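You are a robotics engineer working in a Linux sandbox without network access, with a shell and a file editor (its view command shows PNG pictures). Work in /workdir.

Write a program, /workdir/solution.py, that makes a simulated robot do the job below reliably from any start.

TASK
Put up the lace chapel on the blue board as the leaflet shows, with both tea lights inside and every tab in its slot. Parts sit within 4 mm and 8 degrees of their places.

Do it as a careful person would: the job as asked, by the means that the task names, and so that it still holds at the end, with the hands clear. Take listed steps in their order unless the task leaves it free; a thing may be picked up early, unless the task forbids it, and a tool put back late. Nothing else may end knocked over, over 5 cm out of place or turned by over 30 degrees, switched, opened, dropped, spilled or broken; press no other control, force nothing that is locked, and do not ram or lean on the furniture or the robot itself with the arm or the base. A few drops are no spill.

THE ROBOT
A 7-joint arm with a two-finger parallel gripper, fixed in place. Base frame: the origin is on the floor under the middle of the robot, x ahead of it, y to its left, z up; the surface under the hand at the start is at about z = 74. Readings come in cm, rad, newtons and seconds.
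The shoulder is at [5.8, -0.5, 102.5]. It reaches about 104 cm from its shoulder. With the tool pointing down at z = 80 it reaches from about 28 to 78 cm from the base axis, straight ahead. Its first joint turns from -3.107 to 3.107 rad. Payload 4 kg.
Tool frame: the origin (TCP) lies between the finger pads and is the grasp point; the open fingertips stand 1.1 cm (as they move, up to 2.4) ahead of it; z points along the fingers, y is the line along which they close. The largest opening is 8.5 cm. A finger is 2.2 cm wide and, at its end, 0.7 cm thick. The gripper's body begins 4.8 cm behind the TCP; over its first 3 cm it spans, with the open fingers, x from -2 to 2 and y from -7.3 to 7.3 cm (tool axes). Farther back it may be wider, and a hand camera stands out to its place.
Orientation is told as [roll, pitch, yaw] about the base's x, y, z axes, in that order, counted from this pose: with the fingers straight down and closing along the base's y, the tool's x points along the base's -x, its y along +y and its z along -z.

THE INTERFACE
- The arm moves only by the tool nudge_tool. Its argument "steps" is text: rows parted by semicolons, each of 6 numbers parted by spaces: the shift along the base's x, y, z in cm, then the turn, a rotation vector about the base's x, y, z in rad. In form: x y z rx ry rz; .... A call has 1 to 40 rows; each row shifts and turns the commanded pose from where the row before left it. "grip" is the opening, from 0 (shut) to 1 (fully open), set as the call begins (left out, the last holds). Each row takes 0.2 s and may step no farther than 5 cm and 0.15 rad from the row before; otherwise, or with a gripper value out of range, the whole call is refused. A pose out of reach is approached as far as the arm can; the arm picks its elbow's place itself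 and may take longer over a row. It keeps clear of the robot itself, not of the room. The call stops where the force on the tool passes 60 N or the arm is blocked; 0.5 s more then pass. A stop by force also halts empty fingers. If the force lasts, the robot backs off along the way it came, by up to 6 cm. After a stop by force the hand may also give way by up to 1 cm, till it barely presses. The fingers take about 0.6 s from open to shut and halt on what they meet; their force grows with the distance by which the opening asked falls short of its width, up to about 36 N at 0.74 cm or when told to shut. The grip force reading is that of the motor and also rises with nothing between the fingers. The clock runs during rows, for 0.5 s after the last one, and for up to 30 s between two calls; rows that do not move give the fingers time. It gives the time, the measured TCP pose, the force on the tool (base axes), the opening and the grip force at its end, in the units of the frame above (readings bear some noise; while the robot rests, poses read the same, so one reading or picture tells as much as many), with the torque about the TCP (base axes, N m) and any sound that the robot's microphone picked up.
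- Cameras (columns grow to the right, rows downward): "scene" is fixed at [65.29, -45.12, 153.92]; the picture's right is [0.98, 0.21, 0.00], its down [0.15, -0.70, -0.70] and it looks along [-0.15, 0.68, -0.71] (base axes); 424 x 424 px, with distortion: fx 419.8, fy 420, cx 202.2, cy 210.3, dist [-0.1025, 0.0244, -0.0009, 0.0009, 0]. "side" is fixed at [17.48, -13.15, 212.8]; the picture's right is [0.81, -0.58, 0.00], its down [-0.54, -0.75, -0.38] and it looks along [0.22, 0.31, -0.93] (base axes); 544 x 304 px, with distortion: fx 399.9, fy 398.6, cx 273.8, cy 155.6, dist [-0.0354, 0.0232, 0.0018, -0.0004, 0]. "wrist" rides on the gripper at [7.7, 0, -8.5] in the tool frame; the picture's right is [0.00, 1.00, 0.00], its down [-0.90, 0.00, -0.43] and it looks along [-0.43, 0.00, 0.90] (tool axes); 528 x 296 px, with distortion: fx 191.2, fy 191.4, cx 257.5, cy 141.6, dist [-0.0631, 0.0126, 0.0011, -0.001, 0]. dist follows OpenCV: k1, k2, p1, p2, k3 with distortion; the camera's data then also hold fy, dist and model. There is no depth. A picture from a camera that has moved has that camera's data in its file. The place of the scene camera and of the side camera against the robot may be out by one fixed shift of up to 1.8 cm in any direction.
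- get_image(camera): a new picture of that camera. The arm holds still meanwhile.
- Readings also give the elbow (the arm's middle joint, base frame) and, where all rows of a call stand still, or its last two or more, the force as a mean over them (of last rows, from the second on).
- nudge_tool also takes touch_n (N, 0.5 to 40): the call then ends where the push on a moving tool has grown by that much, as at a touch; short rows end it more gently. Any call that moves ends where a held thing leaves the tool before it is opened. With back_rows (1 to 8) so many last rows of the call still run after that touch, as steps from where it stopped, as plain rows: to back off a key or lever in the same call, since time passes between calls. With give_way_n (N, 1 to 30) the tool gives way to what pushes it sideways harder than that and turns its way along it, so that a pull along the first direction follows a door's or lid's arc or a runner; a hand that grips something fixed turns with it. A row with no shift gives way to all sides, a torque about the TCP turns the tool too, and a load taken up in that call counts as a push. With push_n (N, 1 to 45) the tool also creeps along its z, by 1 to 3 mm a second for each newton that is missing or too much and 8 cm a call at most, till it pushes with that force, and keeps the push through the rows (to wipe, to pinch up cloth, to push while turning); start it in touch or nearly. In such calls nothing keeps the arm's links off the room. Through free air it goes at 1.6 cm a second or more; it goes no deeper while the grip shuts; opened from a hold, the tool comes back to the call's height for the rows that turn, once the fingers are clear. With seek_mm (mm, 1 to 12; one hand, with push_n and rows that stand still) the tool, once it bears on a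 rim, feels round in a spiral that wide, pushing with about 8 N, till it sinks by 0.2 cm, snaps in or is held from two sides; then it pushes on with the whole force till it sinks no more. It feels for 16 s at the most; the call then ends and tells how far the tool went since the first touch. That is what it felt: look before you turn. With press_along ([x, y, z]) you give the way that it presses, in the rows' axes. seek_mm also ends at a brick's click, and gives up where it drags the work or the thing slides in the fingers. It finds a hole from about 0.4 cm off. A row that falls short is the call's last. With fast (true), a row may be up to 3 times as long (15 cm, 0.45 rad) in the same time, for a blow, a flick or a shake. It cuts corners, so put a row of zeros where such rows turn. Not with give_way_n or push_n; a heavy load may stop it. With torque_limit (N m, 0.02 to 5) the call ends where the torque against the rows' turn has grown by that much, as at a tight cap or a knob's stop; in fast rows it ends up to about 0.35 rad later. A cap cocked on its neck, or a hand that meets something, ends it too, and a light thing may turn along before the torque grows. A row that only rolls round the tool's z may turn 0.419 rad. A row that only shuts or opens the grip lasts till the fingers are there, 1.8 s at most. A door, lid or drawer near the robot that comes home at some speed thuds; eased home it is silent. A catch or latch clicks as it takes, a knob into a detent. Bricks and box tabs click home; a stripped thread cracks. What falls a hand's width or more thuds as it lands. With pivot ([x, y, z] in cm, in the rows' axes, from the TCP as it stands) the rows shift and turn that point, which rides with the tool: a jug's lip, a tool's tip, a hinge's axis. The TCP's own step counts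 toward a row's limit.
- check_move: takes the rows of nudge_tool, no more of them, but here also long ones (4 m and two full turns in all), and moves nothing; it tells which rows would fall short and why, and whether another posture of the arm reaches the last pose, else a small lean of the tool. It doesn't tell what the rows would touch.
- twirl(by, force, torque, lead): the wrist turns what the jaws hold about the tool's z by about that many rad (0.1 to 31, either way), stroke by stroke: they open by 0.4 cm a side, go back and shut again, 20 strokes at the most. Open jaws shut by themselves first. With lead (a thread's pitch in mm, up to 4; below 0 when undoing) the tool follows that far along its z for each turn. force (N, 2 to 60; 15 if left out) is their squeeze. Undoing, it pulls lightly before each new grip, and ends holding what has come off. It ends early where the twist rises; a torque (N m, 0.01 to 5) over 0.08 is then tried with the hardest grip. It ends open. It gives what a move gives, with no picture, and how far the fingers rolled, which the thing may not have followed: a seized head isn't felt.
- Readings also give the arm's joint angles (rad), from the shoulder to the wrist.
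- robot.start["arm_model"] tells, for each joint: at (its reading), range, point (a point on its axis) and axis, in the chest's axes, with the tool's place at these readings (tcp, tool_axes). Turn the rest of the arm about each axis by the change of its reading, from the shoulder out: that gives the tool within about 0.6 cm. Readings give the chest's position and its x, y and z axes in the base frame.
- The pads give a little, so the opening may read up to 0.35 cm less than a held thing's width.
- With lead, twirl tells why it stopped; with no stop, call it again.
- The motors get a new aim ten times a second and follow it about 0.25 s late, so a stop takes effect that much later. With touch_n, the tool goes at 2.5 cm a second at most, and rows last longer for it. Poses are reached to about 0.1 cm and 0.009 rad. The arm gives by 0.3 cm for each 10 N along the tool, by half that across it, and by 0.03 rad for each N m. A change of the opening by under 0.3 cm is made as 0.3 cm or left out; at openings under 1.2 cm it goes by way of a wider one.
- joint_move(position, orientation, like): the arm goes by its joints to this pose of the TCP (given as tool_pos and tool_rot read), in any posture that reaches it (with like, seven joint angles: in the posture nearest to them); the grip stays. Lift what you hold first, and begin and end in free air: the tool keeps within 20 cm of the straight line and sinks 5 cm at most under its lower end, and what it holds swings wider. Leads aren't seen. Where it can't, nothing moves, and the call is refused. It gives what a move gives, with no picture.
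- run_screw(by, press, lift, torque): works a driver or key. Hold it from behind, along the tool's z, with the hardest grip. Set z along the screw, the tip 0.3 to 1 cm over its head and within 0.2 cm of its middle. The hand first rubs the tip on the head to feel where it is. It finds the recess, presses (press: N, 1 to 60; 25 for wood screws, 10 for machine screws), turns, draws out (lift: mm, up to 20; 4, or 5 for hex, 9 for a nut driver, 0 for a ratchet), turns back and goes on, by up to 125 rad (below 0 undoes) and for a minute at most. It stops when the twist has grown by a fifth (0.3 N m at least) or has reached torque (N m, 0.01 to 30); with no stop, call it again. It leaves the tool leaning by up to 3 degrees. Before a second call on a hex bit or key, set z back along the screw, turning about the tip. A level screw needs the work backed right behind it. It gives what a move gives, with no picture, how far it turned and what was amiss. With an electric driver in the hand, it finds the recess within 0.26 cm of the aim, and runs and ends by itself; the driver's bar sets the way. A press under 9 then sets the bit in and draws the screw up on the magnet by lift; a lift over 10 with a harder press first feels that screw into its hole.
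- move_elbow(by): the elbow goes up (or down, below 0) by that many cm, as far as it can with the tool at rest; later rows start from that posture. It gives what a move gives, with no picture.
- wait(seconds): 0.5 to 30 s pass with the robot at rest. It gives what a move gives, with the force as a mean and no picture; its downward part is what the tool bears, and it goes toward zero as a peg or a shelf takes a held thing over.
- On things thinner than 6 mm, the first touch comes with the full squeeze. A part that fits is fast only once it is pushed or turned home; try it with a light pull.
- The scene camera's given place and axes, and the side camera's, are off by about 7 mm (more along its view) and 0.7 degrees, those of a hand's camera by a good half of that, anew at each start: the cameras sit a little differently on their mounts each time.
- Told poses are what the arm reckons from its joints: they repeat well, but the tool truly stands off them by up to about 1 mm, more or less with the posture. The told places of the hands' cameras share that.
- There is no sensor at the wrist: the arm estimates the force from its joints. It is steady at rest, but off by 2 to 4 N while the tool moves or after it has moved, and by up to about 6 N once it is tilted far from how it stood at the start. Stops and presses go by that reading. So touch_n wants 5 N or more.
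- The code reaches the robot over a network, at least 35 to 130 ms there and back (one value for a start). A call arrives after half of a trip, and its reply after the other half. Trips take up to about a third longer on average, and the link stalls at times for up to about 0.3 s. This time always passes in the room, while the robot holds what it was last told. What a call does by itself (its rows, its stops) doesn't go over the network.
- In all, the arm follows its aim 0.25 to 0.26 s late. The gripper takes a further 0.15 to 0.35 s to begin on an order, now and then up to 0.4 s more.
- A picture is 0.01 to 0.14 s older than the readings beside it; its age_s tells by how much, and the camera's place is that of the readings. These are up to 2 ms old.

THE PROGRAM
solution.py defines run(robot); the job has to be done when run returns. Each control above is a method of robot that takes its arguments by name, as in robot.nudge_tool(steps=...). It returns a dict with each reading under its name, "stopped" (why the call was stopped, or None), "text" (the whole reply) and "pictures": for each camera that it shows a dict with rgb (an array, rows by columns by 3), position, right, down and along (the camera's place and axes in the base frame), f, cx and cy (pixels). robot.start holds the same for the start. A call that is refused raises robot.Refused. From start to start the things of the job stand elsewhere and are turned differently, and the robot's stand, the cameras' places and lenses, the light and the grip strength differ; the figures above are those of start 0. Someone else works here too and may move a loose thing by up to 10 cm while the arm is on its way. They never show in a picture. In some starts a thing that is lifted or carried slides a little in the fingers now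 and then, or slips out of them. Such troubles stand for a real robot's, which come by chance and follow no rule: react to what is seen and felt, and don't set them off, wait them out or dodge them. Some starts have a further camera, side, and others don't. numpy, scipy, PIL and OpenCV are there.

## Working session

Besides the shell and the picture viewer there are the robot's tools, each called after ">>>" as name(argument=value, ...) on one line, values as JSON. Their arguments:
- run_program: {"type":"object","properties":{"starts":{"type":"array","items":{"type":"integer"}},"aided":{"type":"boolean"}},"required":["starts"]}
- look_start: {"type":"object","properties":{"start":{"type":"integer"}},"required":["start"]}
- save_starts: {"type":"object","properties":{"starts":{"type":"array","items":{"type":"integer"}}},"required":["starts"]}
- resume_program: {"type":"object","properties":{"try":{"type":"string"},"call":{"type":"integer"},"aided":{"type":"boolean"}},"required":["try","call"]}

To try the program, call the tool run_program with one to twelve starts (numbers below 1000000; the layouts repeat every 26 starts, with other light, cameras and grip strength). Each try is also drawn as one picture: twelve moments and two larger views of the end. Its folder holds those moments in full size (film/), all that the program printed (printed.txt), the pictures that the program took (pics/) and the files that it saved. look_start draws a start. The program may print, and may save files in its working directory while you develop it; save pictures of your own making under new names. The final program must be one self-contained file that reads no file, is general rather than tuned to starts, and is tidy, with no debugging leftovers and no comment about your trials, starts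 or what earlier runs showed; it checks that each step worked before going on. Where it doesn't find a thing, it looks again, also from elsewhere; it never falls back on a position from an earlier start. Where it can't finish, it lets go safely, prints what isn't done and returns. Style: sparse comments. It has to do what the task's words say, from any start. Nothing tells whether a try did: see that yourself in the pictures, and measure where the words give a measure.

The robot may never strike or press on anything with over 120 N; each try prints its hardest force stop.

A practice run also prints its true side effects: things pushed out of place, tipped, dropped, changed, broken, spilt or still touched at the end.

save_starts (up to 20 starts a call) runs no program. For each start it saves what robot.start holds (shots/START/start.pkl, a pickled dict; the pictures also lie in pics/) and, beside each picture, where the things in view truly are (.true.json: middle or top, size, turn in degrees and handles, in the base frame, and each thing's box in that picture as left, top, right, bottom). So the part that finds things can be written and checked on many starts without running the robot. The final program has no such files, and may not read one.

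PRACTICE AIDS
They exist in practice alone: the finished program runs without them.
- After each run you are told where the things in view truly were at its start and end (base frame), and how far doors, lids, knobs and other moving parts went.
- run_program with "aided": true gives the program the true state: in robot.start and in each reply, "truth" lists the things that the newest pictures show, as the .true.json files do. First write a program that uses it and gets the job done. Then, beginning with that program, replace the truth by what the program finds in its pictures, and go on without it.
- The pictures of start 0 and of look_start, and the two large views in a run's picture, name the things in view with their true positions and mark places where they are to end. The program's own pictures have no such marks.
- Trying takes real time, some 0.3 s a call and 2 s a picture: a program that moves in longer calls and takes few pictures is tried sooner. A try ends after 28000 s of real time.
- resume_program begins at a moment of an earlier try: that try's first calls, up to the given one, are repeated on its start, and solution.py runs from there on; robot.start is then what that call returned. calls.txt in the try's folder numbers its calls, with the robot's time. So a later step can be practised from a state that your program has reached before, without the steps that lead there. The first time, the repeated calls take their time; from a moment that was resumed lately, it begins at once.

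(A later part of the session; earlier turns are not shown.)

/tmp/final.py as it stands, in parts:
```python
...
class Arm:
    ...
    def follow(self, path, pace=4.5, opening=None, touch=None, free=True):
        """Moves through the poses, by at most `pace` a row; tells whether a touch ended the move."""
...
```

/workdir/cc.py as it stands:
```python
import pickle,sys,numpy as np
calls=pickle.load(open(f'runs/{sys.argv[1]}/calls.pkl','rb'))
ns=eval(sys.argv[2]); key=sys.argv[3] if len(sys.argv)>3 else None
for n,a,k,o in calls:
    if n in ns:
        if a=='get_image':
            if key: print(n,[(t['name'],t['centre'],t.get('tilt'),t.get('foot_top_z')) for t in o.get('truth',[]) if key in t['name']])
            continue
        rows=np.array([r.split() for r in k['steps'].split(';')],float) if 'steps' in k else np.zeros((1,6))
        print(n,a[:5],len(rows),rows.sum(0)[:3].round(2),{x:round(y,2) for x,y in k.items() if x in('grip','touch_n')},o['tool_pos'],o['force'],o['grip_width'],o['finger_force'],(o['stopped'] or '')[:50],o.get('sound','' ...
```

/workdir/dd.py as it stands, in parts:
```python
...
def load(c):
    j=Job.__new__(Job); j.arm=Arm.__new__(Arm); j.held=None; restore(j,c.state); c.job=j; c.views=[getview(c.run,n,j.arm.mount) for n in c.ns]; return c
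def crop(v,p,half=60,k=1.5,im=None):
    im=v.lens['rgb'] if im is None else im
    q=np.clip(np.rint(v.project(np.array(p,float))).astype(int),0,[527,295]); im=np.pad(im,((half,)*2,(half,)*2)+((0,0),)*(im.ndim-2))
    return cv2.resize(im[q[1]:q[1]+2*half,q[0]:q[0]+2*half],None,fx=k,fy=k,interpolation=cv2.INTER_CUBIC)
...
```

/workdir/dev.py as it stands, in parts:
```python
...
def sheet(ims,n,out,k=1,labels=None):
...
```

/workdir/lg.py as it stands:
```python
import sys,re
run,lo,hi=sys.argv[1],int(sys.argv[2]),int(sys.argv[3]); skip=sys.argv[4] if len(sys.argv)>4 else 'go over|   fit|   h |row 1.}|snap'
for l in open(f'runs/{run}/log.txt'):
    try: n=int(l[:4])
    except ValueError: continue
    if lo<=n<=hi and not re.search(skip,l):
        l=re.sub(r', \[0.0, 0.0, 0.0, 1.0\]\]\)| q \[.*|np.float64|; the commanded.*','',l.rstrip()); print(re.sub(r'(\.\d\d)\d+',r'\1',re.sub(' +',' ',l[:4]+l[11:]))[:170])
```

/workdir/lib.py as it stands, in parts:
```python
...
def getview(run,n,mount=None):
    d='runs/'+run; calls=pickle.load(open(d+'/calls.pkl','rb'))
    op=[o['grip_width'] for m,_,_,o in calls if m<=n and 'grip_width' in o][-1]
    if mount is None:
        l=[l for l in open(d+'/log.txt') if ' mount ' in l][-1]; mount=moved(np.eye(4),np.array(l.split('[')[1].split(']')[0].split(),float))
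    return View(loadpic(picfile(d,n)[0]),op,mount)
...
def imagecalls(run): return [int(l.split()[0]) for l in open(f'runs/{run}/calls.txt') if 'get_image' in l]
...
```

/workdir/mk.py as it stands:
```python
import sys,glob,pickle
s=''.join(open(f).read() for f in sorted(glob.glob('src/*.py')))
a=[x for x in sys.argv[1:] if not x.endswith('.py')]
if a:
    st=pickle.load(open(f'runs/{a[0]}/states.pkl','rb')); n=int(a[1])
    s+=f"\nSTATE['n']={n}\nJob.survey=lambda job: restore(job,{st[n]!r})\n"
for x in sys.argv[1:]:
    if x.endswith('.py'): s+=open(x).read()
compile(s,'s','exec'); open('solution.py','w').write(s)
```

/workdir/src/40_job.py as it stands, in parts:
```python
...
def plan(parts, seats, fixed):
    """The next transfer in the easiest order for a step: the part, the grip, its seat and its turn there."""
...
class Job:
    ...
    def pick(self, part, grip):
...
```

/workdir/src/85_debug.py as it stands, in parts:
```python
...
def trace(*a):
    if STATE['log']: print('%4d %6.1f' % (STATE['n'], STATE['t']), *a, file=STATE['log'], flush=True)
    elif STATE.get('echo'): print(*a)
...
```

>>> run_program(starts=[520,521,522,523,524,525,526,527,528,529,530,531])

```text
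start 520: the program ran to its end; ended at 838 s after 584 calls; force stops 0; side effects: none; picture: runs/038_start520/film.png
truly, at the start (base frame, cm): blue slotted board middle [55.3, 22.1, 75.1], turned -136.0 degrees; lace fence middle [28.5, 31.1, 76.8], turned -41.0 degrees; lace fence middle [31.0, 34.0, 76.8], turned -41.0 degrees; lace fence middle [33.4, 36.9, 76.8], turned -41.0 degrees; lace fence middle [35.9, 39.7, 76.8], turned -41.0 degrees; tall lace wall middle [38.5, 42.7, 81.1], turned -41.0 degrees; tall lace wall middle [41.0, 45.5, 81.1], turned -41.0 degrees; tall lace wall middle [43.5, 48.4, 81.1], turned -41.0 degrees; tall lace wall middle [46.0, 51.3, 81.1], turned -41.0 degrees; lace fir middle [69.6, -2.6, 79.2], turned -20.0 degrees; lace fir middle [70.9, 1.0, 79.2], turned -20.0 degrees; lace fir middle [72.2, 4.5, 79.2], turned -20.0 degrees; long lace wall middle [73.5, 8.1, 77.9], turned -20.0 degrees; long lace wall middle [74.7, 11.7, 77.9], turned -20.0 degrees; lace gable middle [76.0, 15.3, 79.9], turned -20.0 degrees; lace gable middle [77.3, 18.9, 79.9], turned -20.0 degrees
truly, at the end (base frame, cm): blue slotted board middle [55.3, 22.1, 75.1], turned -136.0 degrees; lace fence middle [59.6, 34.9, 76.8], turned -136.0 degrees; lace fence middle [47.0, 22.7, 76.8], turned -136.0 degrees; lace fence middle [42.4, 18.2, 76.8], turned -136.0 degrees; lace fence middle [55.0, 30.5, 76.8], turned -136.0 degrees; tall lace wall middle [60.2, 23.0, 81.1], turned 134.0 degrees; tall lace wall middle [60.3, 26.7, 81.1], turned -136.0 degrees; tall lace wall middle [64.1, 26.7, 81.1], turned 134.0 degrees; tall lace wall middle [64.0, 22.9, 81.1], turned -136.0 degrees; lace fir middle [68.1, 28.2, 79.2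], turned 44.0 degrees; lace fir middle [49.5, 8.8, 79.2], turned 44.0 degrees; lace fir middle [45.3, 13.1, 79.2], turned 44.0 degrees; long lace wall middle [57.0, 14.8, 77.9], turned 44.0 degrees; long lace wall middle [52.0, 20.0, 77.9], turned 44.0 degrees; lace gable middle [50.5, 13.6, 79.9], turned -46.0 degrees; lace gable middle [58.5, 21.2, 79.9], turned -46.0 degrees
The chapel is up.

start 521: the program ran to its end; ended at 905 s after 612 calls; force stops 0; side effects: none; picture: runs/038_start521/film.png
truly, at the start (base frame, cm): blue slotted board middle [48.0, -20.2, 75.1], turned -105.0 degrees; lace fence middle [35.5, 3.4, 76.8], turned -90.0 degrees; lace fence middle [39.3, 3.4, 76.8], turned -90.0 degrees; lace fence middle [43.1, 3.4, 76.8], turned -90.0 degrees; lace fence middle [46.9, 3.4, 76.8], turned -90.0 degrees; tall lace wall middle [50.8, 3.4, 81.1], turned -90.0 degrees; tall lace wall middle [54.6, 3.5, 81.1], turned -90.0 degrees; tall lace wall middle [58.4, 3.5, 81.1], turned -90.0 degrees; tall lace wall middle [62.2, 3.5, 81.1], turned -90.0 degrees; lace fir middle [28.3, -48.5, 79.2], turned -87.0 degrees; lace fir middle [32.1, -48.2, 79.2], turned -87.0 degrees; lace fir middle [35.8, -48.0, 79.2], turned -87.0 degrees; long lace wall middle [39.6, -47.8, 77.9], turned -87.0 degrees; long lace wall middle [43.4, -47.6, 77.9], turned -87.0 degrees; lace gable middle [47.2, -47.4, 79.9], turned -87.0 degrees; lace gable middle [51.0, -47.2, 79.9], turned -87.0 degrees
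truly, at the end (base frame, cm): blue slotted board middle [48.1, -20.2, 75.1], turned -105.0 degrees; lace fence middle [45.1, -7.0, 76.8], turned -105.0 degrees; lace fence middle [43.5, -13.2, 76.8], turned 76.0 degrees; lace fence middle [40.7, -24.0, 76.8], turned 75.0 degrees; lace fence middle [39.0, -30.2, 76.8], turned 75.0 degrees; tall lace wall middle [51.9, -17.0, 81.1], turned 165.0 degrees; tall lace wall middle [49.9, -13.7, 81.1], turned 75.0 degrees; tall lace wall middle [53.2, -11.7, 81.1], turned 166.0 degrees; tall lace wall middle [55.1, -15.0, 81.1], turned 75.0 degrees; lace fir middle [50.0, -34.5, 79.2], turned -105.0 degrees; lace fir middle [44.2, -33.0, 79.2], turned -105.0 degrees; lace fir middle [55.8, -8.3, 79.2], turned 75.0 degrees; long lace wall middle [46.3, -23.7, 77.9], turned -105.0 degrees; long lace wall middle [53.3, -25.5, 77.9], turned -105.0 degrees; lace gable middle [48.5, -30.0, 79.9], turned -15.0 degrees; lace gable middle [51.3, -19.4, 79.9], turned -15.0 degrees
The chapel is up.

start 522: the program ran to its end; ended at 886 s after 625 calls; force stops 0; side effects: none; picture: runs/038_start522/film.png
truly, at the start (base frame, cm): blue slotted board middle [61.3, 10.5, 75.1], turned -123.0 degrees; lace fence middle [30.3, 21.8, 76.8], turned -45.0 degrees; lace fence middle [33.0, 24.5, 76.8], turned -45.0 degrees; lace fence middle [35.7, 27.2, 76.8], turned -45.0 degrees; lace fence middle [38.4, 29.9, 76.8], turned -45.0 degrees; tall lace wall middle [41.2, 32.7, 81.1], turned -45.0 degrees; tall lace wall middle [43.9, 35.4, 81.1], turned -45.0 degrees; tall lace wall middle [46.5, 38.1, 81.1], turned -45.0 degrees; tall lace wall middle [49.2, 40.7, 81.1], turned -45.0 degrees; lace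 fir middle [65.6, -16.3, 79.2], turned -50.0 degrees; lace fir middle [68.5, -13.8, 79.2], turned -50.0 degrees; lace fir middle [71.4, -11.4, 79.2], turned -50.0 degrees; long lace wall middle [74.3, -8.9, 77.9], turned -50.0 degrees; long lace wall middle [77.2, -6.5, 77.9], turned -50.0 degrees; lace gable middle [80.1, -4.0, 79.9], turned -50.0 degrees; lace gable middle [83.0, -1.6, 79.9], turned -50.0 degrees
truly, at the end (base frame, cm): blue slotted board middle [61.4, 10.5, 75.1], turned -123.0 degrees; lace fence middle [59.1, 18.6, 76.8], turned -123.0 degrees; lace fence middle [62.6, 23.9, 76.8], turned 58.0 degrees; lace fence middle [53.1, 9.1, 76.8], turned 57.0 degrees; lace fence middle [49.7, 3.8, 76.8], turned 58.0 degrees; tall lace wall middle [65.9, 12.4, 81.1], turned -32.0 degrees; tall lace wall middle [65.2, 16.1, 81.1], turned 57.0 degrees; tall lace wall middle [69.7, 13.3, 81.1], turned 57.0 degrees; tall lace wall middle [68.8, 17.0, 81.1], turned -33.0 degrees; lace fir middle [58.8, -3.8, 79.2], turned 58.0 degrees; lace fir middle [72.3, 19.4, 79.2], turned 58.0 degrees; lace fir middle [53.8, -0.5, 79.2], turned 57.0 degrees; long lace wall middle [58.6, 7.6, 77.9], turned 57.0 degrees; long lace wall middle [64.7, 3.8, 77.9], turned 57.0 degrees; lace gable middle [58.7, 1.1, 79.9], turned -33.0 degrees; lace gable middle [64.6, 10.3, 79.9], turned -32.0 degrees
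The chapel is up.

start 523: the program ran to its end; ended at 856 s after 630 calls; force stops 0; side effects: none; picture: runs/038_start523/film.png
truly, at the start (base frame, cm): blue slotted board middle [49.2, 28.7, 75.1], turned -65.0 degrees; lace fence middle [24.2, 39.3, 76.8], turned -45.0 degrees; lace fence middle [26.9, 42.0, 76.8], turned -45.0 degrees; lace fence middle [29.6, 44.7, 76.8], turned -45.0 degrees; lace fence middle [32.3, 47.4, 76.8], turned -45.0 degrees; tall lace wall middle [35.1, 50.1, 81.1], turned -45.0 degrees; tall lace wall middle [37.8, 52.8, 81.1], turned -45.0 degrees; tall lace wall middle [40.5, 55.5, 81.1], turned -45.0 degrees; tall lace wall middle [43.2, 58.2, 81.1], turned -45.0 degrees; lace fir middle [61.8, 4.4, 79.2], turned -48.0 degrees; lace fir middle [64.6, 7.0, 79.2], turned -48.0 degrees; lace fir middle [67.4, 9.5, 79.2], turned -48.0 degrees; long lace wall middle [70.2, 12.1, 77.9], turned -48.0 degrees; long lace wall middle [73.0, 14.7, 77.9], turned -48.0 degrees; lace gable middle [75.9, 17.2, 79.9], turned -48.0 degrees; lace gable middle [78.7, 19.8, 79.9], turned -48.0 degrees
truly, at the end (base frame, cm): blue slotted board middle [49.2, 28.7, 75.1], turned -65.0 degrees; lace fence middle [38.6, 37.0, 76.8], turned -65.0 degrees; lace fence middle [41.2, 31.2, 76.8], turned 115.0 degrees; lace fence middle [45.9, 21.0, 76.8], turned -66.0 degrees; lace fence middle [48.6, 15.3, 76.8], turned 115.0 degrees; tall lace wall middle [50.0, 33.6, 81.1], turned -155.0 degrees; tall lace wall middle [46.4, 35.0, 81.1], turned -66.0 degrees; tall lace wall middle [47.7, 38.5, 81.1], turned -155.0 degrees; tall lace wall middle [51.4, 37.2, 81.1], turned -65.0 degrees; lace fir middle [47.7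, 42.8, 79.2], turned 115.0 degrees; lace fir middle [54.3, 16.4, 79.2], turned -65.0 degrees; lace fir middle [59.8, 18.8, 79.2], turned -65.0 degrees; long lace wall middle [50.1, 24.9, 77.9], turned 115.0 degrees; long lace wall middle [56.7, 27.8, 77.9], turned 115.0 degrees; lace gable middle [55.7, 21.3, 79.9], turned 25.0 degrees; lace gable middle [51.1, 31.4, 79.9], turned 25.0 degrees
The chapel is up.

start 524: the program ran to its end; ended at 889 s after 645 calls; force stops 0; side effects: none; picture: runs/038_start524/film.png
truly, at the start (base frame, cm): blue slotted board middle [49.7, -22.7, 75.1], turned 177.0 degrees; lace fence middle [32.1, -5.9, 76.8], turned -83.0 degrees; lace fence middle [35.9, -5.5, 76.8], turned -83.0 degrees; lace fence middle [39.7, -5.0, 76.8], turned -83.0 degrees; lace fence middle [43.4, -4.5, 76.8], turned -83.0 degrees; tall lace wall middle [47.3, -4.0, 81.1], turned -83.0 degrees; tall lace wall middle [51.1, -3.5, 81.1], turned -83.0 degrees; tall lace wall middle [54.9, -3.1, 81.1], turned -83.0 degrees; tall lace wall middle [58.6, -2.6, 81.1], turned -83.0 degrees; lace fir middle [35.6, -58.9, 79.2], turned -70.0 degrees; lace fir middle [39.2, -57.6, 79.2], turned -70.0 degrees; lace fir middle [42.7, -56.3, 79.2], turned -70.0 degrees; long lace wall middle [46.3, -55.0, 77.9], turned -70.0 degrees; long lace wall middle [49.9, -53.6, 77.9], turned -70.0 degrees; lace gable middle [53.4, -52.3, 79.9], turned -70.0 degrees; lace gable middle [57.0, -51.0, 79.9], turned -70.0 degrees
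truly, at the end (base frame, cm): blue slotted board middle [49.7, -22.6, 75.1], turned 177.0 degrees; lace fence middle [55.7, -16.8, 76.8], turned -3.0 degrees; lace fence middle [62.1, -17.1, 76.8], turned -3.0 degrees; lace fence middle [38.2, -15.8, 76.8], turned -3.0 degrees; lace fence middle [44.5, -16.1, 76.8], turned -3.0 degrees; tall lace wall middle [56.5, -23.1, 81.1], turned -3.0 degrees; tall lace wall middle [59.1, -25.9, 81.1], turned -93.0 degrees; tall lace wall middle [56.2, -28.6, 81.1], turned -3.0 degrees; tall lace wall middle [53.7, -25.7, 81.1], turned -93.0 degrees; lace fir middle [62.9, -27.9, 79.2], turned -3.0 degrees; lace fir middle [36.1, -27.4, 79.2], turned -3.0 degrees; lace fir middle [36.4, -21.4, 79.2], turned -3.0 degrees; long lace wall middle [45.4, -28.8, 77.9], turned -3.0 degrees; long lace wall middle [45.9, -21.6, 77.9], turned -3.0 degrees; lace gable middle [40.2, -24.9, 79.9], turned -93.0 degrees; lace gable middle [51.2, -25.6, 79.9], turned -93.0 degrees
The chapel is up.

start 525: the program ran to its end; ended at 845 s after 620 calls; force stops 0; side effects: none; picture: runs/038_start525/film.png
truly, at the start (base frame, cm): blue slotted board middle [47.4, 28.0, 75.1], turned -40.0 degrees; lace fence middle [18.6, 31.8, 76.8], turned -47.0 degrees; lace fence middle [21.4, 34.4, 76.8], turned -47.0 degrees; lace fence middle [24.2, 37.0, 76.8], turned -47.0 degrees; lace fence middle [26.9, 39.6, 76.8], turned -47.0 degrees; tall lace wall middle [29.8, 42.3, 81.1], turned -47.0 degrees; tall lace wall middle [32.6, 44.9, 81.1], turned -47.0 degrees; tall lace wall middle [35.3, 47.5, 81.1], turned -47.0 degrees; tall lace wall middle [38.1, 50.1, 81.1], turned -47.0 degrees; lace fir middle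 [60.0, -4.7, 79.2], turned -33.0 degrees; lace fir middle [62.1, -1.5, 79.2], turned -33.0 degrees; lace fir middle [64.2, 1.7, 79.2], turned -33.0 degrees; long lace wall middle [66.2, 4.8, 77.9], turned -33.0 degrees; long lace wall middle [68.3, 8.0, 77.9], turned -33.0 degrees; lace gable middle [70.4, 11.2, 79.9], turned -33.0 degrees; lace gable middle [72.5, 14.4, 79.9], turned -33.0 degrees
truly, at the end (base frame, cm): blue slotted board middle [47.3, 28.0, 75.1], turned -40.0 degrees; lace fence middle [34.1, 31.1, 76.8], turned -40.0 degrees; lace fence middle [47.6, 19.6, 76.8], turned 140.0 degrees; lace fence middle [39.1, 26.9, 76.8], turned 140.0 degrees; lace fence middle [52.5, 15.5, 76.8], turned 140.0 degrees; tall lace wall middle [46.0, 32.8, 81.1], turned -130.0 degrees; tall lace wall middle [42.2, 32.5, 81.1], turned 140.0 degrees; tall lace wall middle [41.9, 36.2, 81.1], turned -130.0 degrees; tall lace wall middle [45.7, 36.6, 81.1], turned 140.0 degrees; lace fir middle [61.1, 23.5, 79.2], turned -40.0 degrees; lace fir middle [57.2, 18.9, 79.2], turned -40.0 degrees; lace fir middle [40.1, 40.1, 79.2], turned 140.0 degrees; long lace wall middle [49.8, 24.8, 77.9], turned -40.0 degrees; long lace wall middle [54.5, 30.3, 77.9], turned -40.0 degrees; lace gable middle [56.3, 24.0, 79.9], turned 50.0 degrees; lace gable middle [47.9, 31.1, 79.9], turned 50.0 degrees
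The chapel is up.

start 526: the program ran to its end; ended at 597 s after 292 calls; force stops 0; side effects: chapel light broken; picture: runs/038_start526/film.png
truly, at the start (base frame, cm): blue slotted board middle [45.5, 25.8, 75.1], turned 134.0 degrees; lace fence middle [22.3, 36.8, 76.8], turned -45.0 degrees; lace fence middle [25.0, 39.5, 76.8], turned -45.0 degrees; lace fence middle [27.7, 42.2, 76.8], turned -45.0 degrees; lace fence middle [30.4, 44.9, 76.8], turned -45.0 degrees; tall lace wall middle [33.1, 47.7, 81.1], turned -45.0 degrees; tall lace wall middle [35.8, 50.3, 81.1], turned -45.0 degrees; tall lace wall middle [38.5, 53.0, 81.1], turned -45.0 degrees; tall lace wall middle [41.2, 55.7, 81.1], turned -45.0 degrees; lace fir middle [61.7, 4.4, 79.2], turned -38.0 degrees; lace fir middle [64.0, 7.4, 79.2], turned -38.0 degrees; lace fir middle [66.4, 10.4, 79.2], turned -38.0 degrees; long lace wall middle [68.7, 13.4, 77.9], turned -38.0 degrees; long lace wall middle [71.0, 16.4, 77.9], turned -38.0 degrees; lace gable middle [73.4, 19.4, 79.9], turned -38.0 degrees; lace gable middle [75.7, 22.4, 79.9], turned -38.0 degrees
truly, at the end (base frame, cm): blue slotted board middle [45.5, 25.8, 75.1], turned 134.0 degrees; lace fence middle [22.3, 36.8, 76.8], turned -45.0 degrees; lace fence middle [25.0, 39.5, 76.8], turned -45.0 degrees; lace fence middle [27.7, 42.2, 76.8], turned -45.0 degrees; lace fence middle [30.4, 44.9, 76.8], turned -45.0 degrees; tall lace wall middle [33.1, 47.7, 81.1], turned -45.0 degrees; tall lace wall middle [35.8, 50.3, 81.1], turned -45.0 degrees; tall lace wall middle [38.5, 53.0, 81.1], turned -45.0 degrees; tall lace wall middle [41.2, 55.7, 81.1], turned -45.0 degrees; lace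 fir middle [61.7, 4.4, 79.2], turned -38.0 degrees; lace fir middle [64.0, 7.4, 79.2], turned -38.0 degrees; lace fir middle [66.4, 10.4, 79.2], turned -38.0 degrees; long lace wall middle [68.7, 13.4, 77.9], turned -38.0 degrees; long lace wall middle [71.0, 16.4, 77.9], turned -38.0 degrees; lace gable middle [73.4, 19.4, 79.9], turned -38.0 degrees; lace gable middle [75.7, 22.4, 79.9], turned -38.0 degrees
Stopped: the fingers did not get the tea light
Not in place: 2 x tea light, 2 x long wall, 2 x gable, 4 x tall wall, 1 x spire, 1 x roof, 4 x fence, 3 x fir

start 527: the program ran to its end; ended at 854 s after 620 calls; force stops 0; side effects: none; picture: runs/038_start527/film.png
truly, at the start (base frame, cm): blue slotted board middle [45.7, 26.4, 75.1], turned -40.0 degrees; lace fence middle [18.8, 32.9, 76.8], turned -45.0 degrees; lace fence middle [21.4, 35.6, 76.8], turned -45.0 degrees; lace fence middle [24.1, 38.3, 76.8], turned -45.0 degrees; lace fence middle [26.8, 41.0, 76.8], turned -45.0 degrees; tall lace wall middle [29.5, 43.8, 81.1], turned -45.0 degrees; tall lace wall middle [32.2, 46.5, 81.1], turned -45.0 degrees; tall lace wall middle [34.9, 49.2, 81.1], turned -45.0 degrees; tall lace wall middle [37.5, 51.9, 81.1], turned -45.0 degrees; lace fir middle [58.0, 2.8, 79.2], turned -53.0 degrees; lace fir middle [61.1, 5.1, 79.2], turned -53.0 degrees; lace fir middle [64.1, 7.4, 79.2], turned -53.0 degrees; long lace wall middle [67.2, 9.6, 77.9], turned -53.0 degrees; long lace wall middle [70.2, 11.9, 77.9], turned -53.0 degrees; lace gable middle [73.3, 14.2, 79.9], turned -53.0 degrees; lace gable middle [76.3, 16.4, 79.9], turned -53.0 degrees
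truly, at the end (base frame, cm): blue slotted board middle [45.7, 26.3, 75.1], turned -40.0 degrees; lace fence middle [32.4, 29.2, 76.8], turned -40.0 degrees; lace fence middle [37.4, 25.0, 76.8], turned 140.0 degrees; lace fence middle [46.1, 17.9, 76.8], turned 140.0 degrees; lace fence middle [51.0, 13.8, 76.8], turned 140.0 degrees; tall lace wall middle [44.3, 31.0, 81.1], turned -129.0 degrees; tall lace wall middle [40.6, 30.7, 81.1], turned 140.0 degrees; tall lace wall middle [40.1, 34.4, 81.1], turned -130.0 degrees; tall lace wall middle [43.9, 34.8, 81.1], turned 140.0 degrees; lace fir middle [38.2, 38.2, 79.2], turned 140.0 degrees; lace fir middle [59.5, 22.0, 79.2], turned -40.0 degrees; lace fir middle [55.6, 17.4, 79.2], turned -40.0 degrees; long lace wall middle [48.2, 23.2, 77.9], turned -40.0 degrees; long lace wall middle [52.7, 28.7, 77.9], turned -40.0 degrees; lace gable middle [54.7, 22.4, 79.9], turned 50.0 degrees; lace gable middle [46.2, 29.4, 79.9], turned 50.0 degrees
The chapel is up.

start 528: the program ran to its end; ended at 861 s after 587 calls; force stops 0; side effects: none; picture: runs/038_start528/film.png
truly, at the start (base frame, cm): blue slotted board middle [39.2, -24.0, 75.1], turned -105.0 degrees; lace fence middle [31.0, 0.3, 76.8], turned -87.0 degrees; lace fence middle [34.8, 0.5, 76.8], turned -87.0 degrees; lace fence middle [38.6, 0.7, 76.8], turned -87.0 degrees; lace fence middle [42.4, 0.9, 76.8], turned -87.0 degrees; tall lace wall middle [46.3, 1.1, 81.1], turned -87.0 degrees; tall lace wall middle [50.1, 1.3, 81.1], turned -87.0 degrees; tall lace wall middle [53.9, 1.5, 81.1], turned -87.0 degrees; tall lace wall middle [57.7, 1.7, 81.1], turned -87.0 degrees; lace fir middle [34.4,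 -50.4, 79.2], turned -87.0 degrees; lace fir middle [38.2, -50.2, 79.2], turned -87.0 degrees; lace fir middle [42.0, -50.0, 79.2], turned -87.0 degrees; long lace wall middle [45.8, -49.9, 77.9], turned -87.0 degrees; long lace wall middle [49.6, -49.7, 77.9], turned -87.0 degrees; lace gable middle [53.4, -49.5, 79.9], turned -87.0 degrees; lace gable middle [57.2, -49.3, 79.9], turned -87.0 degrees
truly, at the end (base frame, cm): blue slotted board middle [39.1, -23.9, 75.1], turned -105.0 degrees; lace fence middle [34.6, -16.8, 76.8], turned 75.0 degrees; lace fence middle [36.3, -10.7, 76.8], turned 75.0 degrees; lace fence middle [31.6, -27.6, 76.8], turned -105.0 degrees; lace fence middle [29.9, -33.9, 76.8], turned -105.0 degrees; tall lace wall middle [42.9, -20.7, 81.1], turned -16.0 degrees; tall lace wall middle [40.9, -17.4, 81.1], turned -105.0 degrees; tall lace wall middle [46.2, -18.8, 81.1], turned -106.0 degrees; tall lace wall middle [44.2, -15.6, 81.1], turned -15.0 degrees; lace fir middle [40.9, -38.3, 79.2], turned -105.0 degrees; lace fir middle [47.0, -12.2, 79.2], turned 75.0 degrees; lace fir middle [35.1, -36.7, 79.2], turned -105.0 degrees; long lace wall middle [37.3, -27.5, 77.9], turned -105.0 degrees; long lace wall middle [44.2, -29.3, 77.9], turned -105.0 degrees; lace gable middle [39.3, -33.7, 79.9], turned -15.0 degrees; lace gable middle [42.2, -23.0, 79.9], turned -15.0 degrees
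The chapel is up.

start 529: the program ran to its end; ended at 1043 s after 733 calls; force stops 0; side effects: chapel light broken; picture: runs/038_start529/film.png
truly, at the start (base frame, cm): blue slotted board middle [43.4, -23.8, 75.1], turned 176.0 degrees; lace fence middle [38.0, -6.7, 76.8], turned -83.0 degrees; lace fence middle [41.8, -6.2, 76.8], turned -83.0 degrees; lace fence middle [45.6, -5.8, 76.8], turned -83.0 degrees; lace fence middle [49.3, -5.3, 76.8], turned -83.0 degrees; tall lace wall middle [53.2, -4.9, 81.1], turned -83.0 degrees; tall lace wall middle [57.0, -4.4, 81.1], turned -83.0 degrees; tall lace wall middle [60.8, -4.0, 81.1], turned -83.0 degrees; tall lace wall middle [64.6, -3.5, 81.1], turned -83.0 degrees; lace fir middle [33.8, -51.5, 79.2], turned -102.0 degrees; lace fir middle [37.5, -52.2, 79.2], turned -102.0 degrees; lace fir middle [41.2, -53.0, 79.2], turned -102.0 degrees; long lace wall middle [45.0, -53.8, 77.9], turned -102.0 degrees; long lace wall middle [48.7, -54.6, 77.9], turned -102.0 degrees; lace gable middle [52.4, -55.3, 79.9], turned -102.0 degrees; lace gable middle [56.1, -56.1, 79.9], turned -102.0 degrees
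truly, at the end (base frame, cm): blue slotted board middle [43.3, -23.8, 75.1], turned 176.0 degrees; lace fence middle [49.3, -18.0, 76.8], turned 176.0 degrees; lace fence middle [38.1, -17.2, 76.8], turned -4.0 degrees; lace fence middle [31.7, -16.8, 76.8], turned -4.0 degrees; lace fence middle [55.8, -18.4, 76.8], turned -4.0 degrees; tall lace wall middle [50.1, -24.3, 81.1], turned -4.0 degrees; tall lace wall middle [47.2, -26.9, 81.1], turned -94.0 degrees; tall lace wall middle [52.6, -27.2, 81.1], turned -94.0 degrees; tall lace wall middle [49.8, -29.7, 81.1], turned -4.0 degrees; lace fir middle [29.6, -28.4, 79.2], turned -4.0 degrees; lace fir middle [56.4, -29.2, 79.2], turned -4.0 degrees; lace fir middle [30.0, -22.4, 79.2], turned -4.0 degrees; long lace wall middle [39.1, -29.9, 77.9], turned -4.0 degrees; long lace wall middle [39.5, -22.7, 77.9], turned -4.0 degrees; lace gable middle [44.8, -26.7, 79.9], turned -94.0 degrees; lace gable middle [33.7, -25.9, 79.9], turned 86.0 degrees
The chapel is up.

start 530: the program ran to its end; ended at 825 s after 601 calls; force stops 0; side effects: none; picture: runs/038_start530/film.png
truly, at the start (base frame, cm): blue slotted board middle [46.4, -27.4, 75.1], turned -157.0 degrees; lace fence middle [30.1, -7.2, 76.8], turned -88.0 degrees; lace fence middle [33.9, -7.1, 76.8], turned -88.0 degrees; lace fence middle [37.7, -6.9, 76.8], turned -88.0 degrees; lace fence middle [41.5, -6.8, 76.8], turned -88.0 degrees; tall lace wall middle [45.5, -6.6, 81.1], turned -88.0 degrees; tall lace wall middle [49.3, -6.4, 81.1], turned -88.0 degrees; tall lace wall middle [53.1, -6.3, 81.1], turned -88.0 degrees; tall lace wall middle [56.8, -6.1, 81.1], turned -88.0 degrees; lace fir middle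 [39.1, -58.4, 79.2], turned -86.0 degrees; lace fir middle [42.9, -58.2, 79.2], turned -86.0 degrees; lace fir middle [46.7, -57.9, 79.2], turned -86.0 degrees; long lace wall middle [50.5, -57.7, 77.9], turned -86.0 degrees; long lace wall middle [54.3, -57.4, 77.9], turned -86.0 degrees; lace gable middle [58.0, -57.1, 79.9], turned -86.0 degrees; lace gable middle [61.8, -56.9, 79.9], turned -86.0 degrees
truly, at the end (base frame, cm): blue slotted board middle [46.3, -27.2, 75.1], turned -157.0 degrees; lace fence middle [49.0, -19.4, 76.8], turned -157.0 degrees; lace fence middle [54.9, -16.8, 76.8], turned 24.0 degrees; lace fence middle [32.9, -26.3, 76.8], turned 24.0 degrees; lace fence middle [38.7, -23.8, 76.8], turned 23.0 degrees; tall lace wall middle [51.2, -28.2, 81.1], turned -67.0 degrees; tall lace wall middle [56.1, -26.0, 81.1], turned -66.0 degrees; tall lace wall middle [54.7, -29.5, 81.1], turned 23.0 degrees; tall lace wall middle [52.6, -24.6, 81.1], turned 24.0 degrees; lace fir middle [33.8, -32.1, 79.2], turned 23.0 degrees; lace fir middle [36.2, -37.6, 79.2], turned 23.0 degrees; lace fir middle [60.4, -26.1, 79.2], turned -157.0 degrees; long lace wall middle [45.3, -34.7, 77.9], turned -157.0 degrees; long lace wall middle [42.4, -28.1, 77.9], turned 23.0 degrees; lace gable middle [48.9, -29.2, 79.9], turned -67.0 degrees; lace gable middle [38.8, -33.5, 79.9], turned 113.0 degrees
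The chapel is up.

start 531: the program ran to its end; ended at 904 s after 626 calls; force stops 0; side effects: none; picture: runs/038_start531/film.png
truly, at the start (base frame, cm): blue slotted board middle [63.2, 21.0, 75.1], turned 52.0 degrees; lace fence middle [37.4, 27.6, 76.8], turned -53.0 degrees; lace fence middle [40.4, 29.9, 76.8], turned -53.0 degrees; lace fence middle [43.5, 32.1, 76.8], turned -53.0 degrees; lace fence middle [46.5, 34.4, 76.8], turned -53.0 degrees; tall lace wall middle [49.7, 36.8, 81.1], turned -53.0 degrees; tall lace wall middle [52.7, 39.0, 81.1], turned -53.0 degrees; tall lace wall middle [55.8, 41.3, 81.1], turned -53.0 degrees; tall lace wall middle [58.8, 43.6, 81.1], turned -53.0 degrees; lace fir middle [66.1, -3.1, 79.2], turned -47.0 degrees; lace fir middle [68.9, -0.5, 79.2], turned -47.0 degrees; lace fir middle [71.7, 2.1, 79.2], turned -47.0 degrees; long lace wall middle [74.5, 4.7, 77.9], turned -47.0 degrees; long lace wall middle [77.3, 7.3, 77.9], turned -47.0 degrees; lace gable middle [80.1, 9.8, 79.9], turned -47.0 degrees; lace gable middle [82.8, 12.4, 79.9], turned -47.0 degrees
truly, at the end (base frame, cm): blue slotted board middle [63.2, 21.0, 75.1], turned 53.0 degrees; lace fence middle [71.6, 21.8, 76.8], turned -127.0 degrees; lace fence middle [60.9, 7.7, 76.8], turned -127.0 degrees; lace fence middle [75.5, 26.9, 76.8], turned -127.0 degrees; tall lace wall middle [59.0, 15.7, 81.1], turned -127.0 degrees; tall lace wall middle [58.5, 19.4, 81.1], turned 143.0 degrees; tall lace wall middle [55.3, 15.1, 81.1], turned 142.0 degrees; tall lace wall middle [54.7, 19.0, 81.1], turned -127.0 degrees; lace fir middle [51.6, 13.1, 79.2], turned -127.0 degrees; lace fir middle [67.0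, 35.1, 79.2], turned 53.0 degrees; lace fir middle [71.7, 31.4, 79.2], turned 53.0 degrees; long lace wall middle [60.5, 28.0, 77.9], turned 53.0 degrees; long lace wall middle [66.2, 23.6, 77.9], turned 53.0 degrees; lace gable middle [66.7, 30.2, 79.9], turned -37.0 degrees; lace gable middle [60.0, 21.4, 79.9], turned -37.0 degrees; lace roof middle [63.4, 25.8, 83.8], turned -127.0 degrees
The chapel is up.
```

```bash
cd /workdir && python3 rs.py '038_*'; python3 lg.py 038_start526 55 125 '   fit|   h |row 1.}|snap|sight (narrow|wide|spire|roof)|others|go over' | cut -c1-200; echo; python3 lg.py 038_start529 50 135 '   fit|   h |row 1.}|snap|sight (narrow|wide|spire|roof)|others|go over' | cut -c1-200
```

```text
# 038_start520
# 038_start521
51 tea light: !57 tea light was moved!
57 tea light: [96 te 1.76 3° z1.8]
# 038_start522
72 tea light: [114 te 1.97 0° z1.8]
# 038_start523
329 roof: !339 part left tool! [358 ro 1.86 0° z0.0]
# 038_start524
# 038_start525
365 fence: t5
# 038_start526
48 tea light: !58 fingers did not get tea light! [74 te 1.58 11° z-0.2]
74 tea light: !83 fingers did not get tea light! [100 te 1.55 8° z-0.3]
100 tea light: !109 fingers did not get tea light! [126 te 1.55 8° z-0.2]
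126 tea light: !135 fingers did not get tea light! [152 te 1.65 11° z-0.2]
152 tea light: !161 fingers did not get tea light! [178 te 1.44 10° z-0.2]
178 tea light: !187 fingers did not get tea light! [204 te 1.45 11° z-0.2]
204 tea light: !213 fingers did not get tea light! [229 te 1.41 11° z-0.2]
229 tea light: !238 fingers did not get tea light! [255 te 1.52 10° z-0.2]
255 tea light: !264 fingers did not get tea light! [280 te 1.50 10° z-0.2]
280 tea light: !289 fingers did not get tea light!
# 038_start527
47 tea light: !53 tea light was moved!
53 tea light: MOVED !55 tea light was moved!
# 038_start528
76 tea light: [117 te 1.87 0° z1.8]
# 038_start529
123 gable: t8
325 tall wall: !334 part left tool! [353 ta 1.21 21° z1.8] R17:face>board g0.23 t1 [397 ta 1.56 0° z0.6]
421 roof: !431 part left tool! [452 ro 1.90 0° z-0.0]
476 spire: !487 part left tool! [507 sp 1.78 0° z0.0]
# 038_start530
# 038_start531
71 tea light: !75 tea light was moved!
75 tea light: MOVED !77 tea light was moved!
402 fence: t2 [458 fe 1.96 0° z0.7]
 56 gripped 3.12 [-0.04 -0.02 0.11 0.00 -0.00 0.00] [-0.9 -1.5 2.7]
 58 TROUBLE the fingers did not get the tea light [74.42 -6.88 0.09] 80.81
 74 FOUND 1.58 ('tea light', [[0.99, 0.00, -0.08, 74.67], [0.00, 0.98, 0.17, -7.07], [0.08, -0.17, 0.98, 73.76]
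 74 plan cost 0.2
 74 == tea light [74.68 -7.08 0.46] to [3.9 2.8 0. ] grasp [ 0. -0. 2.8] lean 0 cost 0.0
 76 sight tea light n 20 support 8.2 share 0.54 [74.57 -7.1 0.46] moved [-0.11 -0.02 -0. ]
 78 sight tea light n 21 support 8.4 share 0.55 [74.53 -7.13 0.46] moved [-0.04 -0.03 -0. ]
 81 gripped 3.04 [-0.07 -0.05 0.02 -0.00 -0.00 0.00] [-1.6 -1.1 1.7]
 83 TROUBLE the fingers did not get the tea light [74.53 -7.11 0.49] 80.77
 100 FOUND 1.55 ('tea light', [[1.0, -0.00, 0.00, 74.54], [0.00, 0.99, -0.14, -7.09], [-0.00, 0.14, 0.99, 73.73]
 100 plan cost 0.2
 100 == tea light [74.54 -7.1 0.46] to [3.9 2.8 0. ] grasp [ 0. -0. 2.8] lean 0 cost 0.0
 102 sight tea light n 20 support 8.2 share 0.54 [74.51 -6.94 0.46] moved [-0.03 0.15 -0. ]
 104 sight tea light n 19 support 8.1 share 0.53 [74.5 -6.96 0.46] moved [-0.01 -0.01 -0. ]
 107 gripped 3.04 [ 0.02 -0.05 0.11 0.00 0.00 0.00] [-0.7 -0.5 3.1]
 109 TROUBLE the fingers did not get the tea light [74.52 -6.88 0.49] 80.75

 51 sight tea light n 32 support 16.0 share 1.00 [ 46.31 -37.77 0. ] moved [ 0.11 -0.03 0. ]
 53 sight tea light n 32 support 16.0 share 1.00 [ 46.32 -37.79 0. ] moved [ 0.01 -0.01 0. ]
 56 gripped 3.24 [ 0.02 0.00 0.05 0. 0. -0.00] [ 0.1 -1.2 -0.4]
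 57 low way [3.8 3.8 3.8 3.8]
 59 sight board n 113 support 36.0 share 0.88 [ 43.26 -23.82 175.98] moved [ 0. -0.03 -0.02]
 61 sight board n 106 support 34.0 share 0.88 [ 43.26 -23.81 175.97] moved [-0. -0.01 -0.02]
 68 SET tea light left -0.01
 72 sight board n 147 support 49.0 share 0.83 [ 43.28 -23.82 175.98] moved [-0.02 0.01 0.02]
 72 sight tea light n 25 support 9.6 share 0.63 [ 49.9 -27.15 18.47] moved [ 0.02 -0.08 -0. ]
 72 CHECK tea light [-0.03 0.06 0. ] [ 0. 0. -0.]
 72 plan cost 0.0
 72 == tea light [ 29.39 -38.52 0. ] to [3.9 2.8 0. ] grasp [ 0. -0. 2.8] lean 0 cost 0.0
 74 sight tea light n 32 support 16.0 share 1.00 [ 29.5 -38.55 0. ] moved [ 0.11 -0.03 0. ]
 76 sight tea light n 32 support 16.0 share 1.00 [ 29.5 -38.55 0. ] moved [ 0.01 -0. 0. ]
 79 gripped 3.35 [-0.00 0.01 0.06 -0.00 -0.00 -0.00] [ 0.2 -1.4 -0.4]
 80 low way [3.8 3.8 3.8 3.8 3.8 3.8 3.8]
 82 sight board n 149 support 34.0 share 0.95 [ 43.3 -23.84 175.93] moved [-0.02 0.02 -0.05]
 84 sight board n 139 support 29.0 share 0.94 [ 43.28 -23.83 175.97] moved [ 0.02 -0. 0.04]
 91 SET tea light left 0.01
 95 sight board n 176 support 51.0 share 0.96 [ 43.29 -23.84 175.97] moved [-0.01 0. -0. ]
 95 sight tea light n 29 support 13.1 share 0.83 [ 39.28 -26.36 18.47] moved [ 0.07 -0.03 0. ]
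 95 CHECK tea light [-0.07 -0. 0. ] [0. 0. 0.]
 95 plan cost 8.2
 95 == gable [ 55.99 -56.17 78.12] to [ 9.4 2.8 -90. ] grasp [ 1.2 -0. 8.8] lean 23 cost 2.3
 103 gripped 0.23 [-0.02 0.01 0.01 0.00 -0.00 -0.00] [ 0.2 -0.3 0.6]
 106 sight board n 249 support 87.0 share 0.98 [ 43.25 -23.85 176.01] moved [0.04 0.01 0.04]
 108 sight board n 230 support 79.0 share 1.00 [ 43.27 -23.85 176.01] moved [-0.02 0. 0. ]
 120 TRY gable 0 0 left 0.01
 123 CHECK gable [0. 0. 0.] [0. 0. 0.]
 123 plan cost 5.9
 123 == gable [ 52.28 -55.38 78.18] to [-1.6 2.8 90. ] grasp [0.2 0. 8.9] lean 15 cost 1.2
 131 gripped 0.23 [ 0.03 -0.00 -0.01 0.00 -0.00 -0. ] [-0.1 -2.1 1.6]
 134 sight board n 169 support 62.0 share 0.94 [ 43.27 -23.86 175.95] moved [-0. 0.01 -0.06]
```

```bash
cd /workdir && cat > gw.py <<'E'
import glob,pickle,sys,collections
out=[]
for d in sorted(glob.glob('runs/'+sys.argv[1])):
    try: calls=pickle.load(open(d+'/calls.pkl','rb'))
    except Exception: continue
    prev=None; r=[]
    for i,(n,a,k,o) in enumerate(calls):
        if a=='nudge_tool':
            if prev and abs(prev-5.2)<.15 and k.get('grip',1)<.5 and 2.5<o['grip_width']<4: r.append((o['finger_force'],o['grip_width'],calls[i+1][3].get('grip_width')))
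            prev=o['grip_width']
    if r: out.append((r[:2],d[5:].replace('_start',':')))
seen=set()
for r,d in sorted(out):
    if d[4:] in seen and len(sys.argv)<3: continue
    seen.add(d[4:]); print(d,' '.join('%.0fN %.2f'%x[:2] for x in r),end=' | ')
E
python3 gw.py '0*'; echo; python3 cc.py 038_start529 '[55,56,57,58,60,68,79,80]'; python3 cc.py 038_start529 '[56]' text
```

```text
022:110 20N 3.52 21N 3.52 | 038:530 22N 3.52 22N 3.52 | 024:132 22N 3.48 22N 3.48 | 023:118 22N 3.51 23N 3.51 | 038:524 23N 3.52 23N 3.49 | 023:121 23N 3.46 22N 3.53 | 022:108 23N 3.47 23N 3.47 | 023:112 23N 3.47 22N 3.47 | 038:520 23N 3.48 23N 3.51 | 024:133 24N 3.52 24N 3.52 | 024:127 24N 3.48 24N 3.48 | 021:5 25N 3.52 25N 3.52 | 022:109 25N 3.51 25N 3.48 | 022:101 25N 3.50 24N 3.50 | 022:106 26N 3.48 26N 3.48 | 022:107 26N 3.51 26N 3.51 | 038:525 27N 3.53 26N 3.53 | 023:115 27N 3.47 | 038:523 27N 3.51 27N 3.51 | 033:344 27N 3.53 27N 3.53 | 024:125 27N 3.53 27N 3.53 | 018:13 27N 3.48 28N 3.48 | 038:522 27N 3.49 27N 3.49 | 032:326 27N 3.53 28N 3.47 | 038:527 28N 3.52 28N 3.48 | 024:124 29N 3.40 30N 3.47 | 032:375 29N 3.47 30N 3.47 | 033:338 29N 3.47 30N 3.45 | 032:389 29N 3.52 30N 3.49 | 023:114 30N 3.49 29N 3.49 | 022:103 31N 3.48 31N 3.51 | 023:116 31N 3.48 31N 3.45 | 022:100 31N 3.44 33N 3.47 | 032:357 32N 3.51 31N 3.49 | 038:531 32N 3.48 33N 3.48 | 032:330 32N 3.47 32N 3.39 | 023:122 33N 3.43 34N 3.48 | 023:120 33N 3.48 32N 3.51 | 022:104 34N 3.38 31N 3.31 | 032:392 34N 3.48 34N 3.48 | 024:130 35N 3.48 34N 3.48 | 032:366 35N 3.40 35N 3.28 | 033:303 35N 3.33 39N 3.33 | 022:111 35N 3.51 34N 3.48 | 022:105 35N 3.53 35N 3.47 | 033:347 36N 3.48 36N 3.51 | 023:119 36N 3.48 36N 3.45 | 023:123 36N 3.52 36N 3.48 | 023:117 36N 3.48 36N 3.48 | 038:528 37N 3.32 42N 3.48 | 032:323 37N 3.47 36N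 3.47 | 024:135 37N 3.48 38N 3.52 | 033:353 38N 3.49 37N 3.49 | 023:113 38N 3.36 38N 3.36 | 021:8 38N 3.43 34N 3.33 | 024:128 38N 3.48 38N 3.40 | 032:324 40N 3.48 40N 3.48 | 038:529 42N 3.24 38N 3.35 | 038:526 42N 3.12 42N 3.04 | 024:129 43N 3.52 44N 3.49 | 024:134 43N 3.52 44N 3.45 | 033:333 43N 3.53 44N 3.50 | 038:521 44N 3.47 43N 3.47 | 022:102 44N 3.48 44N 3.35 | 033:300 44N 3.53 43N 3.46 | 021:10 44N 3.29 44N 3.26 | 
55 nudge 2 [ 0.01  0.01 -3.96] {'touch_n': 8} [46.33, -37.76, 76.85] [0.0, -2.3, 0.7] 5.2 0.1  
56 nudge 3 [0. 0. 0.] {'grip': 0.0} [46.34, -37.78, 76.89] [0.1, -1.2, -0.4] 3.24 41.5  
57 nudge 5 [0.  0.  2.5] {} [46.35, -37.69, 79.42] [-1.5, -2.3, -2.2] 3.24 41.8  
58 nudge 9 [ 3.54 10.66  3.35] {} [49.86, -27.07, 82.75] [-0.4, -2.1, -1.8] 3.24 41.3  
60 nudge 2 [-0.    0.02 -1.01] {} [49.85, -27.1, 81.69] [-1.3, -1.3, 0.5] 3.24 41.9  
68 nudge 1 [ 0.01  0.02 -0.2 ] {} [49.85, -27.12, 78.68] [-1.6, -1.8, 5.4] 3.24 41.9  
79 nudge 3 [0. 0. 0.] {'grip': 0.0} [29.5, -38.54, 76.9] [0.2, -1.4, -0.4] 3.35 37.9  
80 nudge 5 [0.  0.  2.5] {} [29.53, -38.58, 79.38] [-1.0, -2.7, -2.9] 3.35 38.2  
56 nudge 3 [0. 0. 0.] {'grip': 0.0} [46.34, -37.78, 76.89] [0.1, -1.2, -0.4] 3.24 41.5  
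```

```bash
cd /workdir && rm -f v/a.png; cat > t15.py <<'E'
from dd import *
ims=[]
for run,ns,p in (('038_start526',(51,53,62,66,70,78),(74.55,-7,75.5)),('038_start529',(51,53),(46.32,-37.8,75.5)),('038_start529',(72,82,84,95),(49.9,-27.15,77.3))):
    for n in ns:
        n=min(imagecalls(run),key=lambda m:abs(m-n)); ims.append(crop(getview(run,n),np.array(p),42,3))
sheet(ims,6,'v/a.png',1,['']*len(ims))
E
python3 t15.py; grep -l broken runs/*/printed.txt runs/*/calls.txt 2>/dev/null | head; sed -n 54,58p runs/038_start526/calls.txt | cut -c1-200; python3 - <<'E'
import pickle
c=pickle.load(open('runs/038_start526/calls.pkl','rb'))
print(c[55][3]['text'])
E
```

```text
54 115.3 s nudge_tool
55 117.4 s nudge_tool
56 119.0 s nudge_tool
57 120.5 s nudge_tool
58 121.7 s nudge_tool
time_s: 119.0
tool_pos: [74.4, -6.91, 76.95]
tool_rot: [-0.002, 0.002, -3.14]
force: [-0.9, -1.5, 2.7]
mean force: [-0.9, -1.01, 1.77]
moment: [0.13, 0.2, -0.18]
grip_width: 3.12
finger_force: 41.9
joint angles: [-0.099, 1.185, 0.017, 0.723, -0.019, 1.232, 0.113]
elbow: [44.82, -4.39, 118.3]
joints allow a turn about the tool's z of: [3.491, -3.142]
chest position: [0.0, 0.0, 102.49]
chest axes: [[1.0, 0.0, 0.0001], [0.0, 1.0, 0.0], [-0.0001, 0.0, 1.0]]
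```

View /workdir/v/a.png

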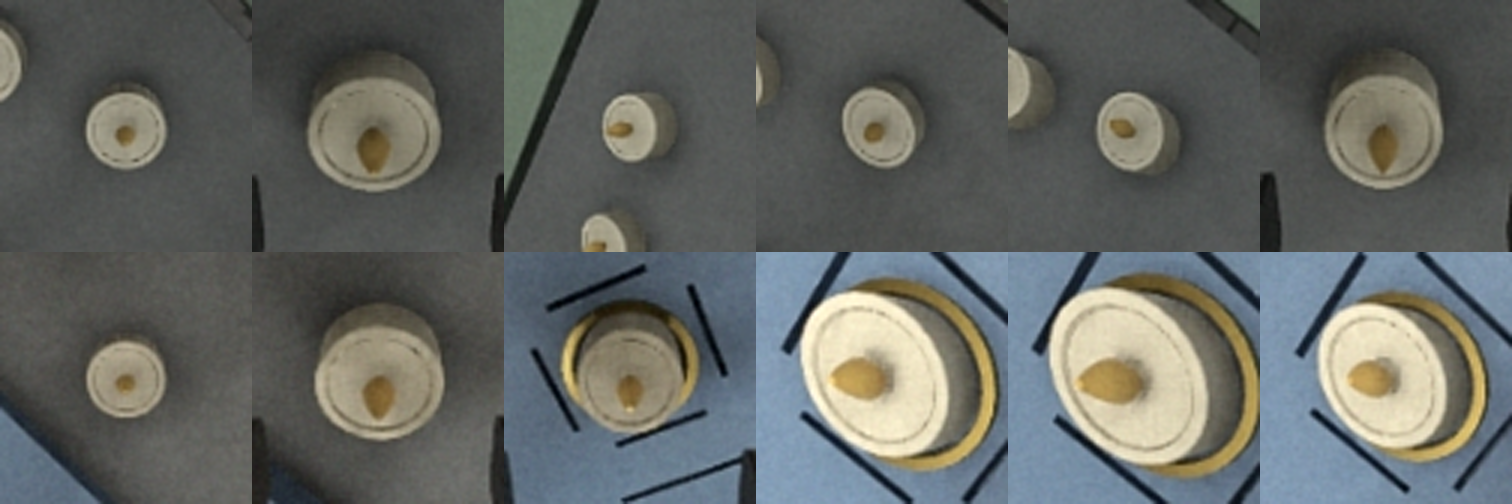

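```bash
cd /workdir && cat > x/soft.py <<'E'
def _build(job):
    arm=job.arm
    for part in [t for t in job.things if t.kind=='tea light']:
        for _ in range(2):
            try:
                seats=[s for s in job.board.seats if s.kind=='tea light']
                part,grip,seat,tw=plan([part],seats,[t for t in job.things if t is not part])
                def seize(part,grip,way):
                    arm.follow(way[:1]); arm.follow(way[1:],touch=8)
                    for w in (3.6,3.55,3.5,3.45,3.4,3.35,3.3,3.2,3.1,3.0):
                        arm.grip(w); o=arm.robot.calls[-1][3]; trace('SOFT',w,o['grip_width'],o['finger_force']); arm.grip(5.2)
                    arm.follow(way[:1])
                job.seize=seize; job.pick(part,grip); break
            except Trouble as t: trace('TR',t)
Job.build=_build
E
python3 mk.py x/soft.py
```

```text
(no output)
```

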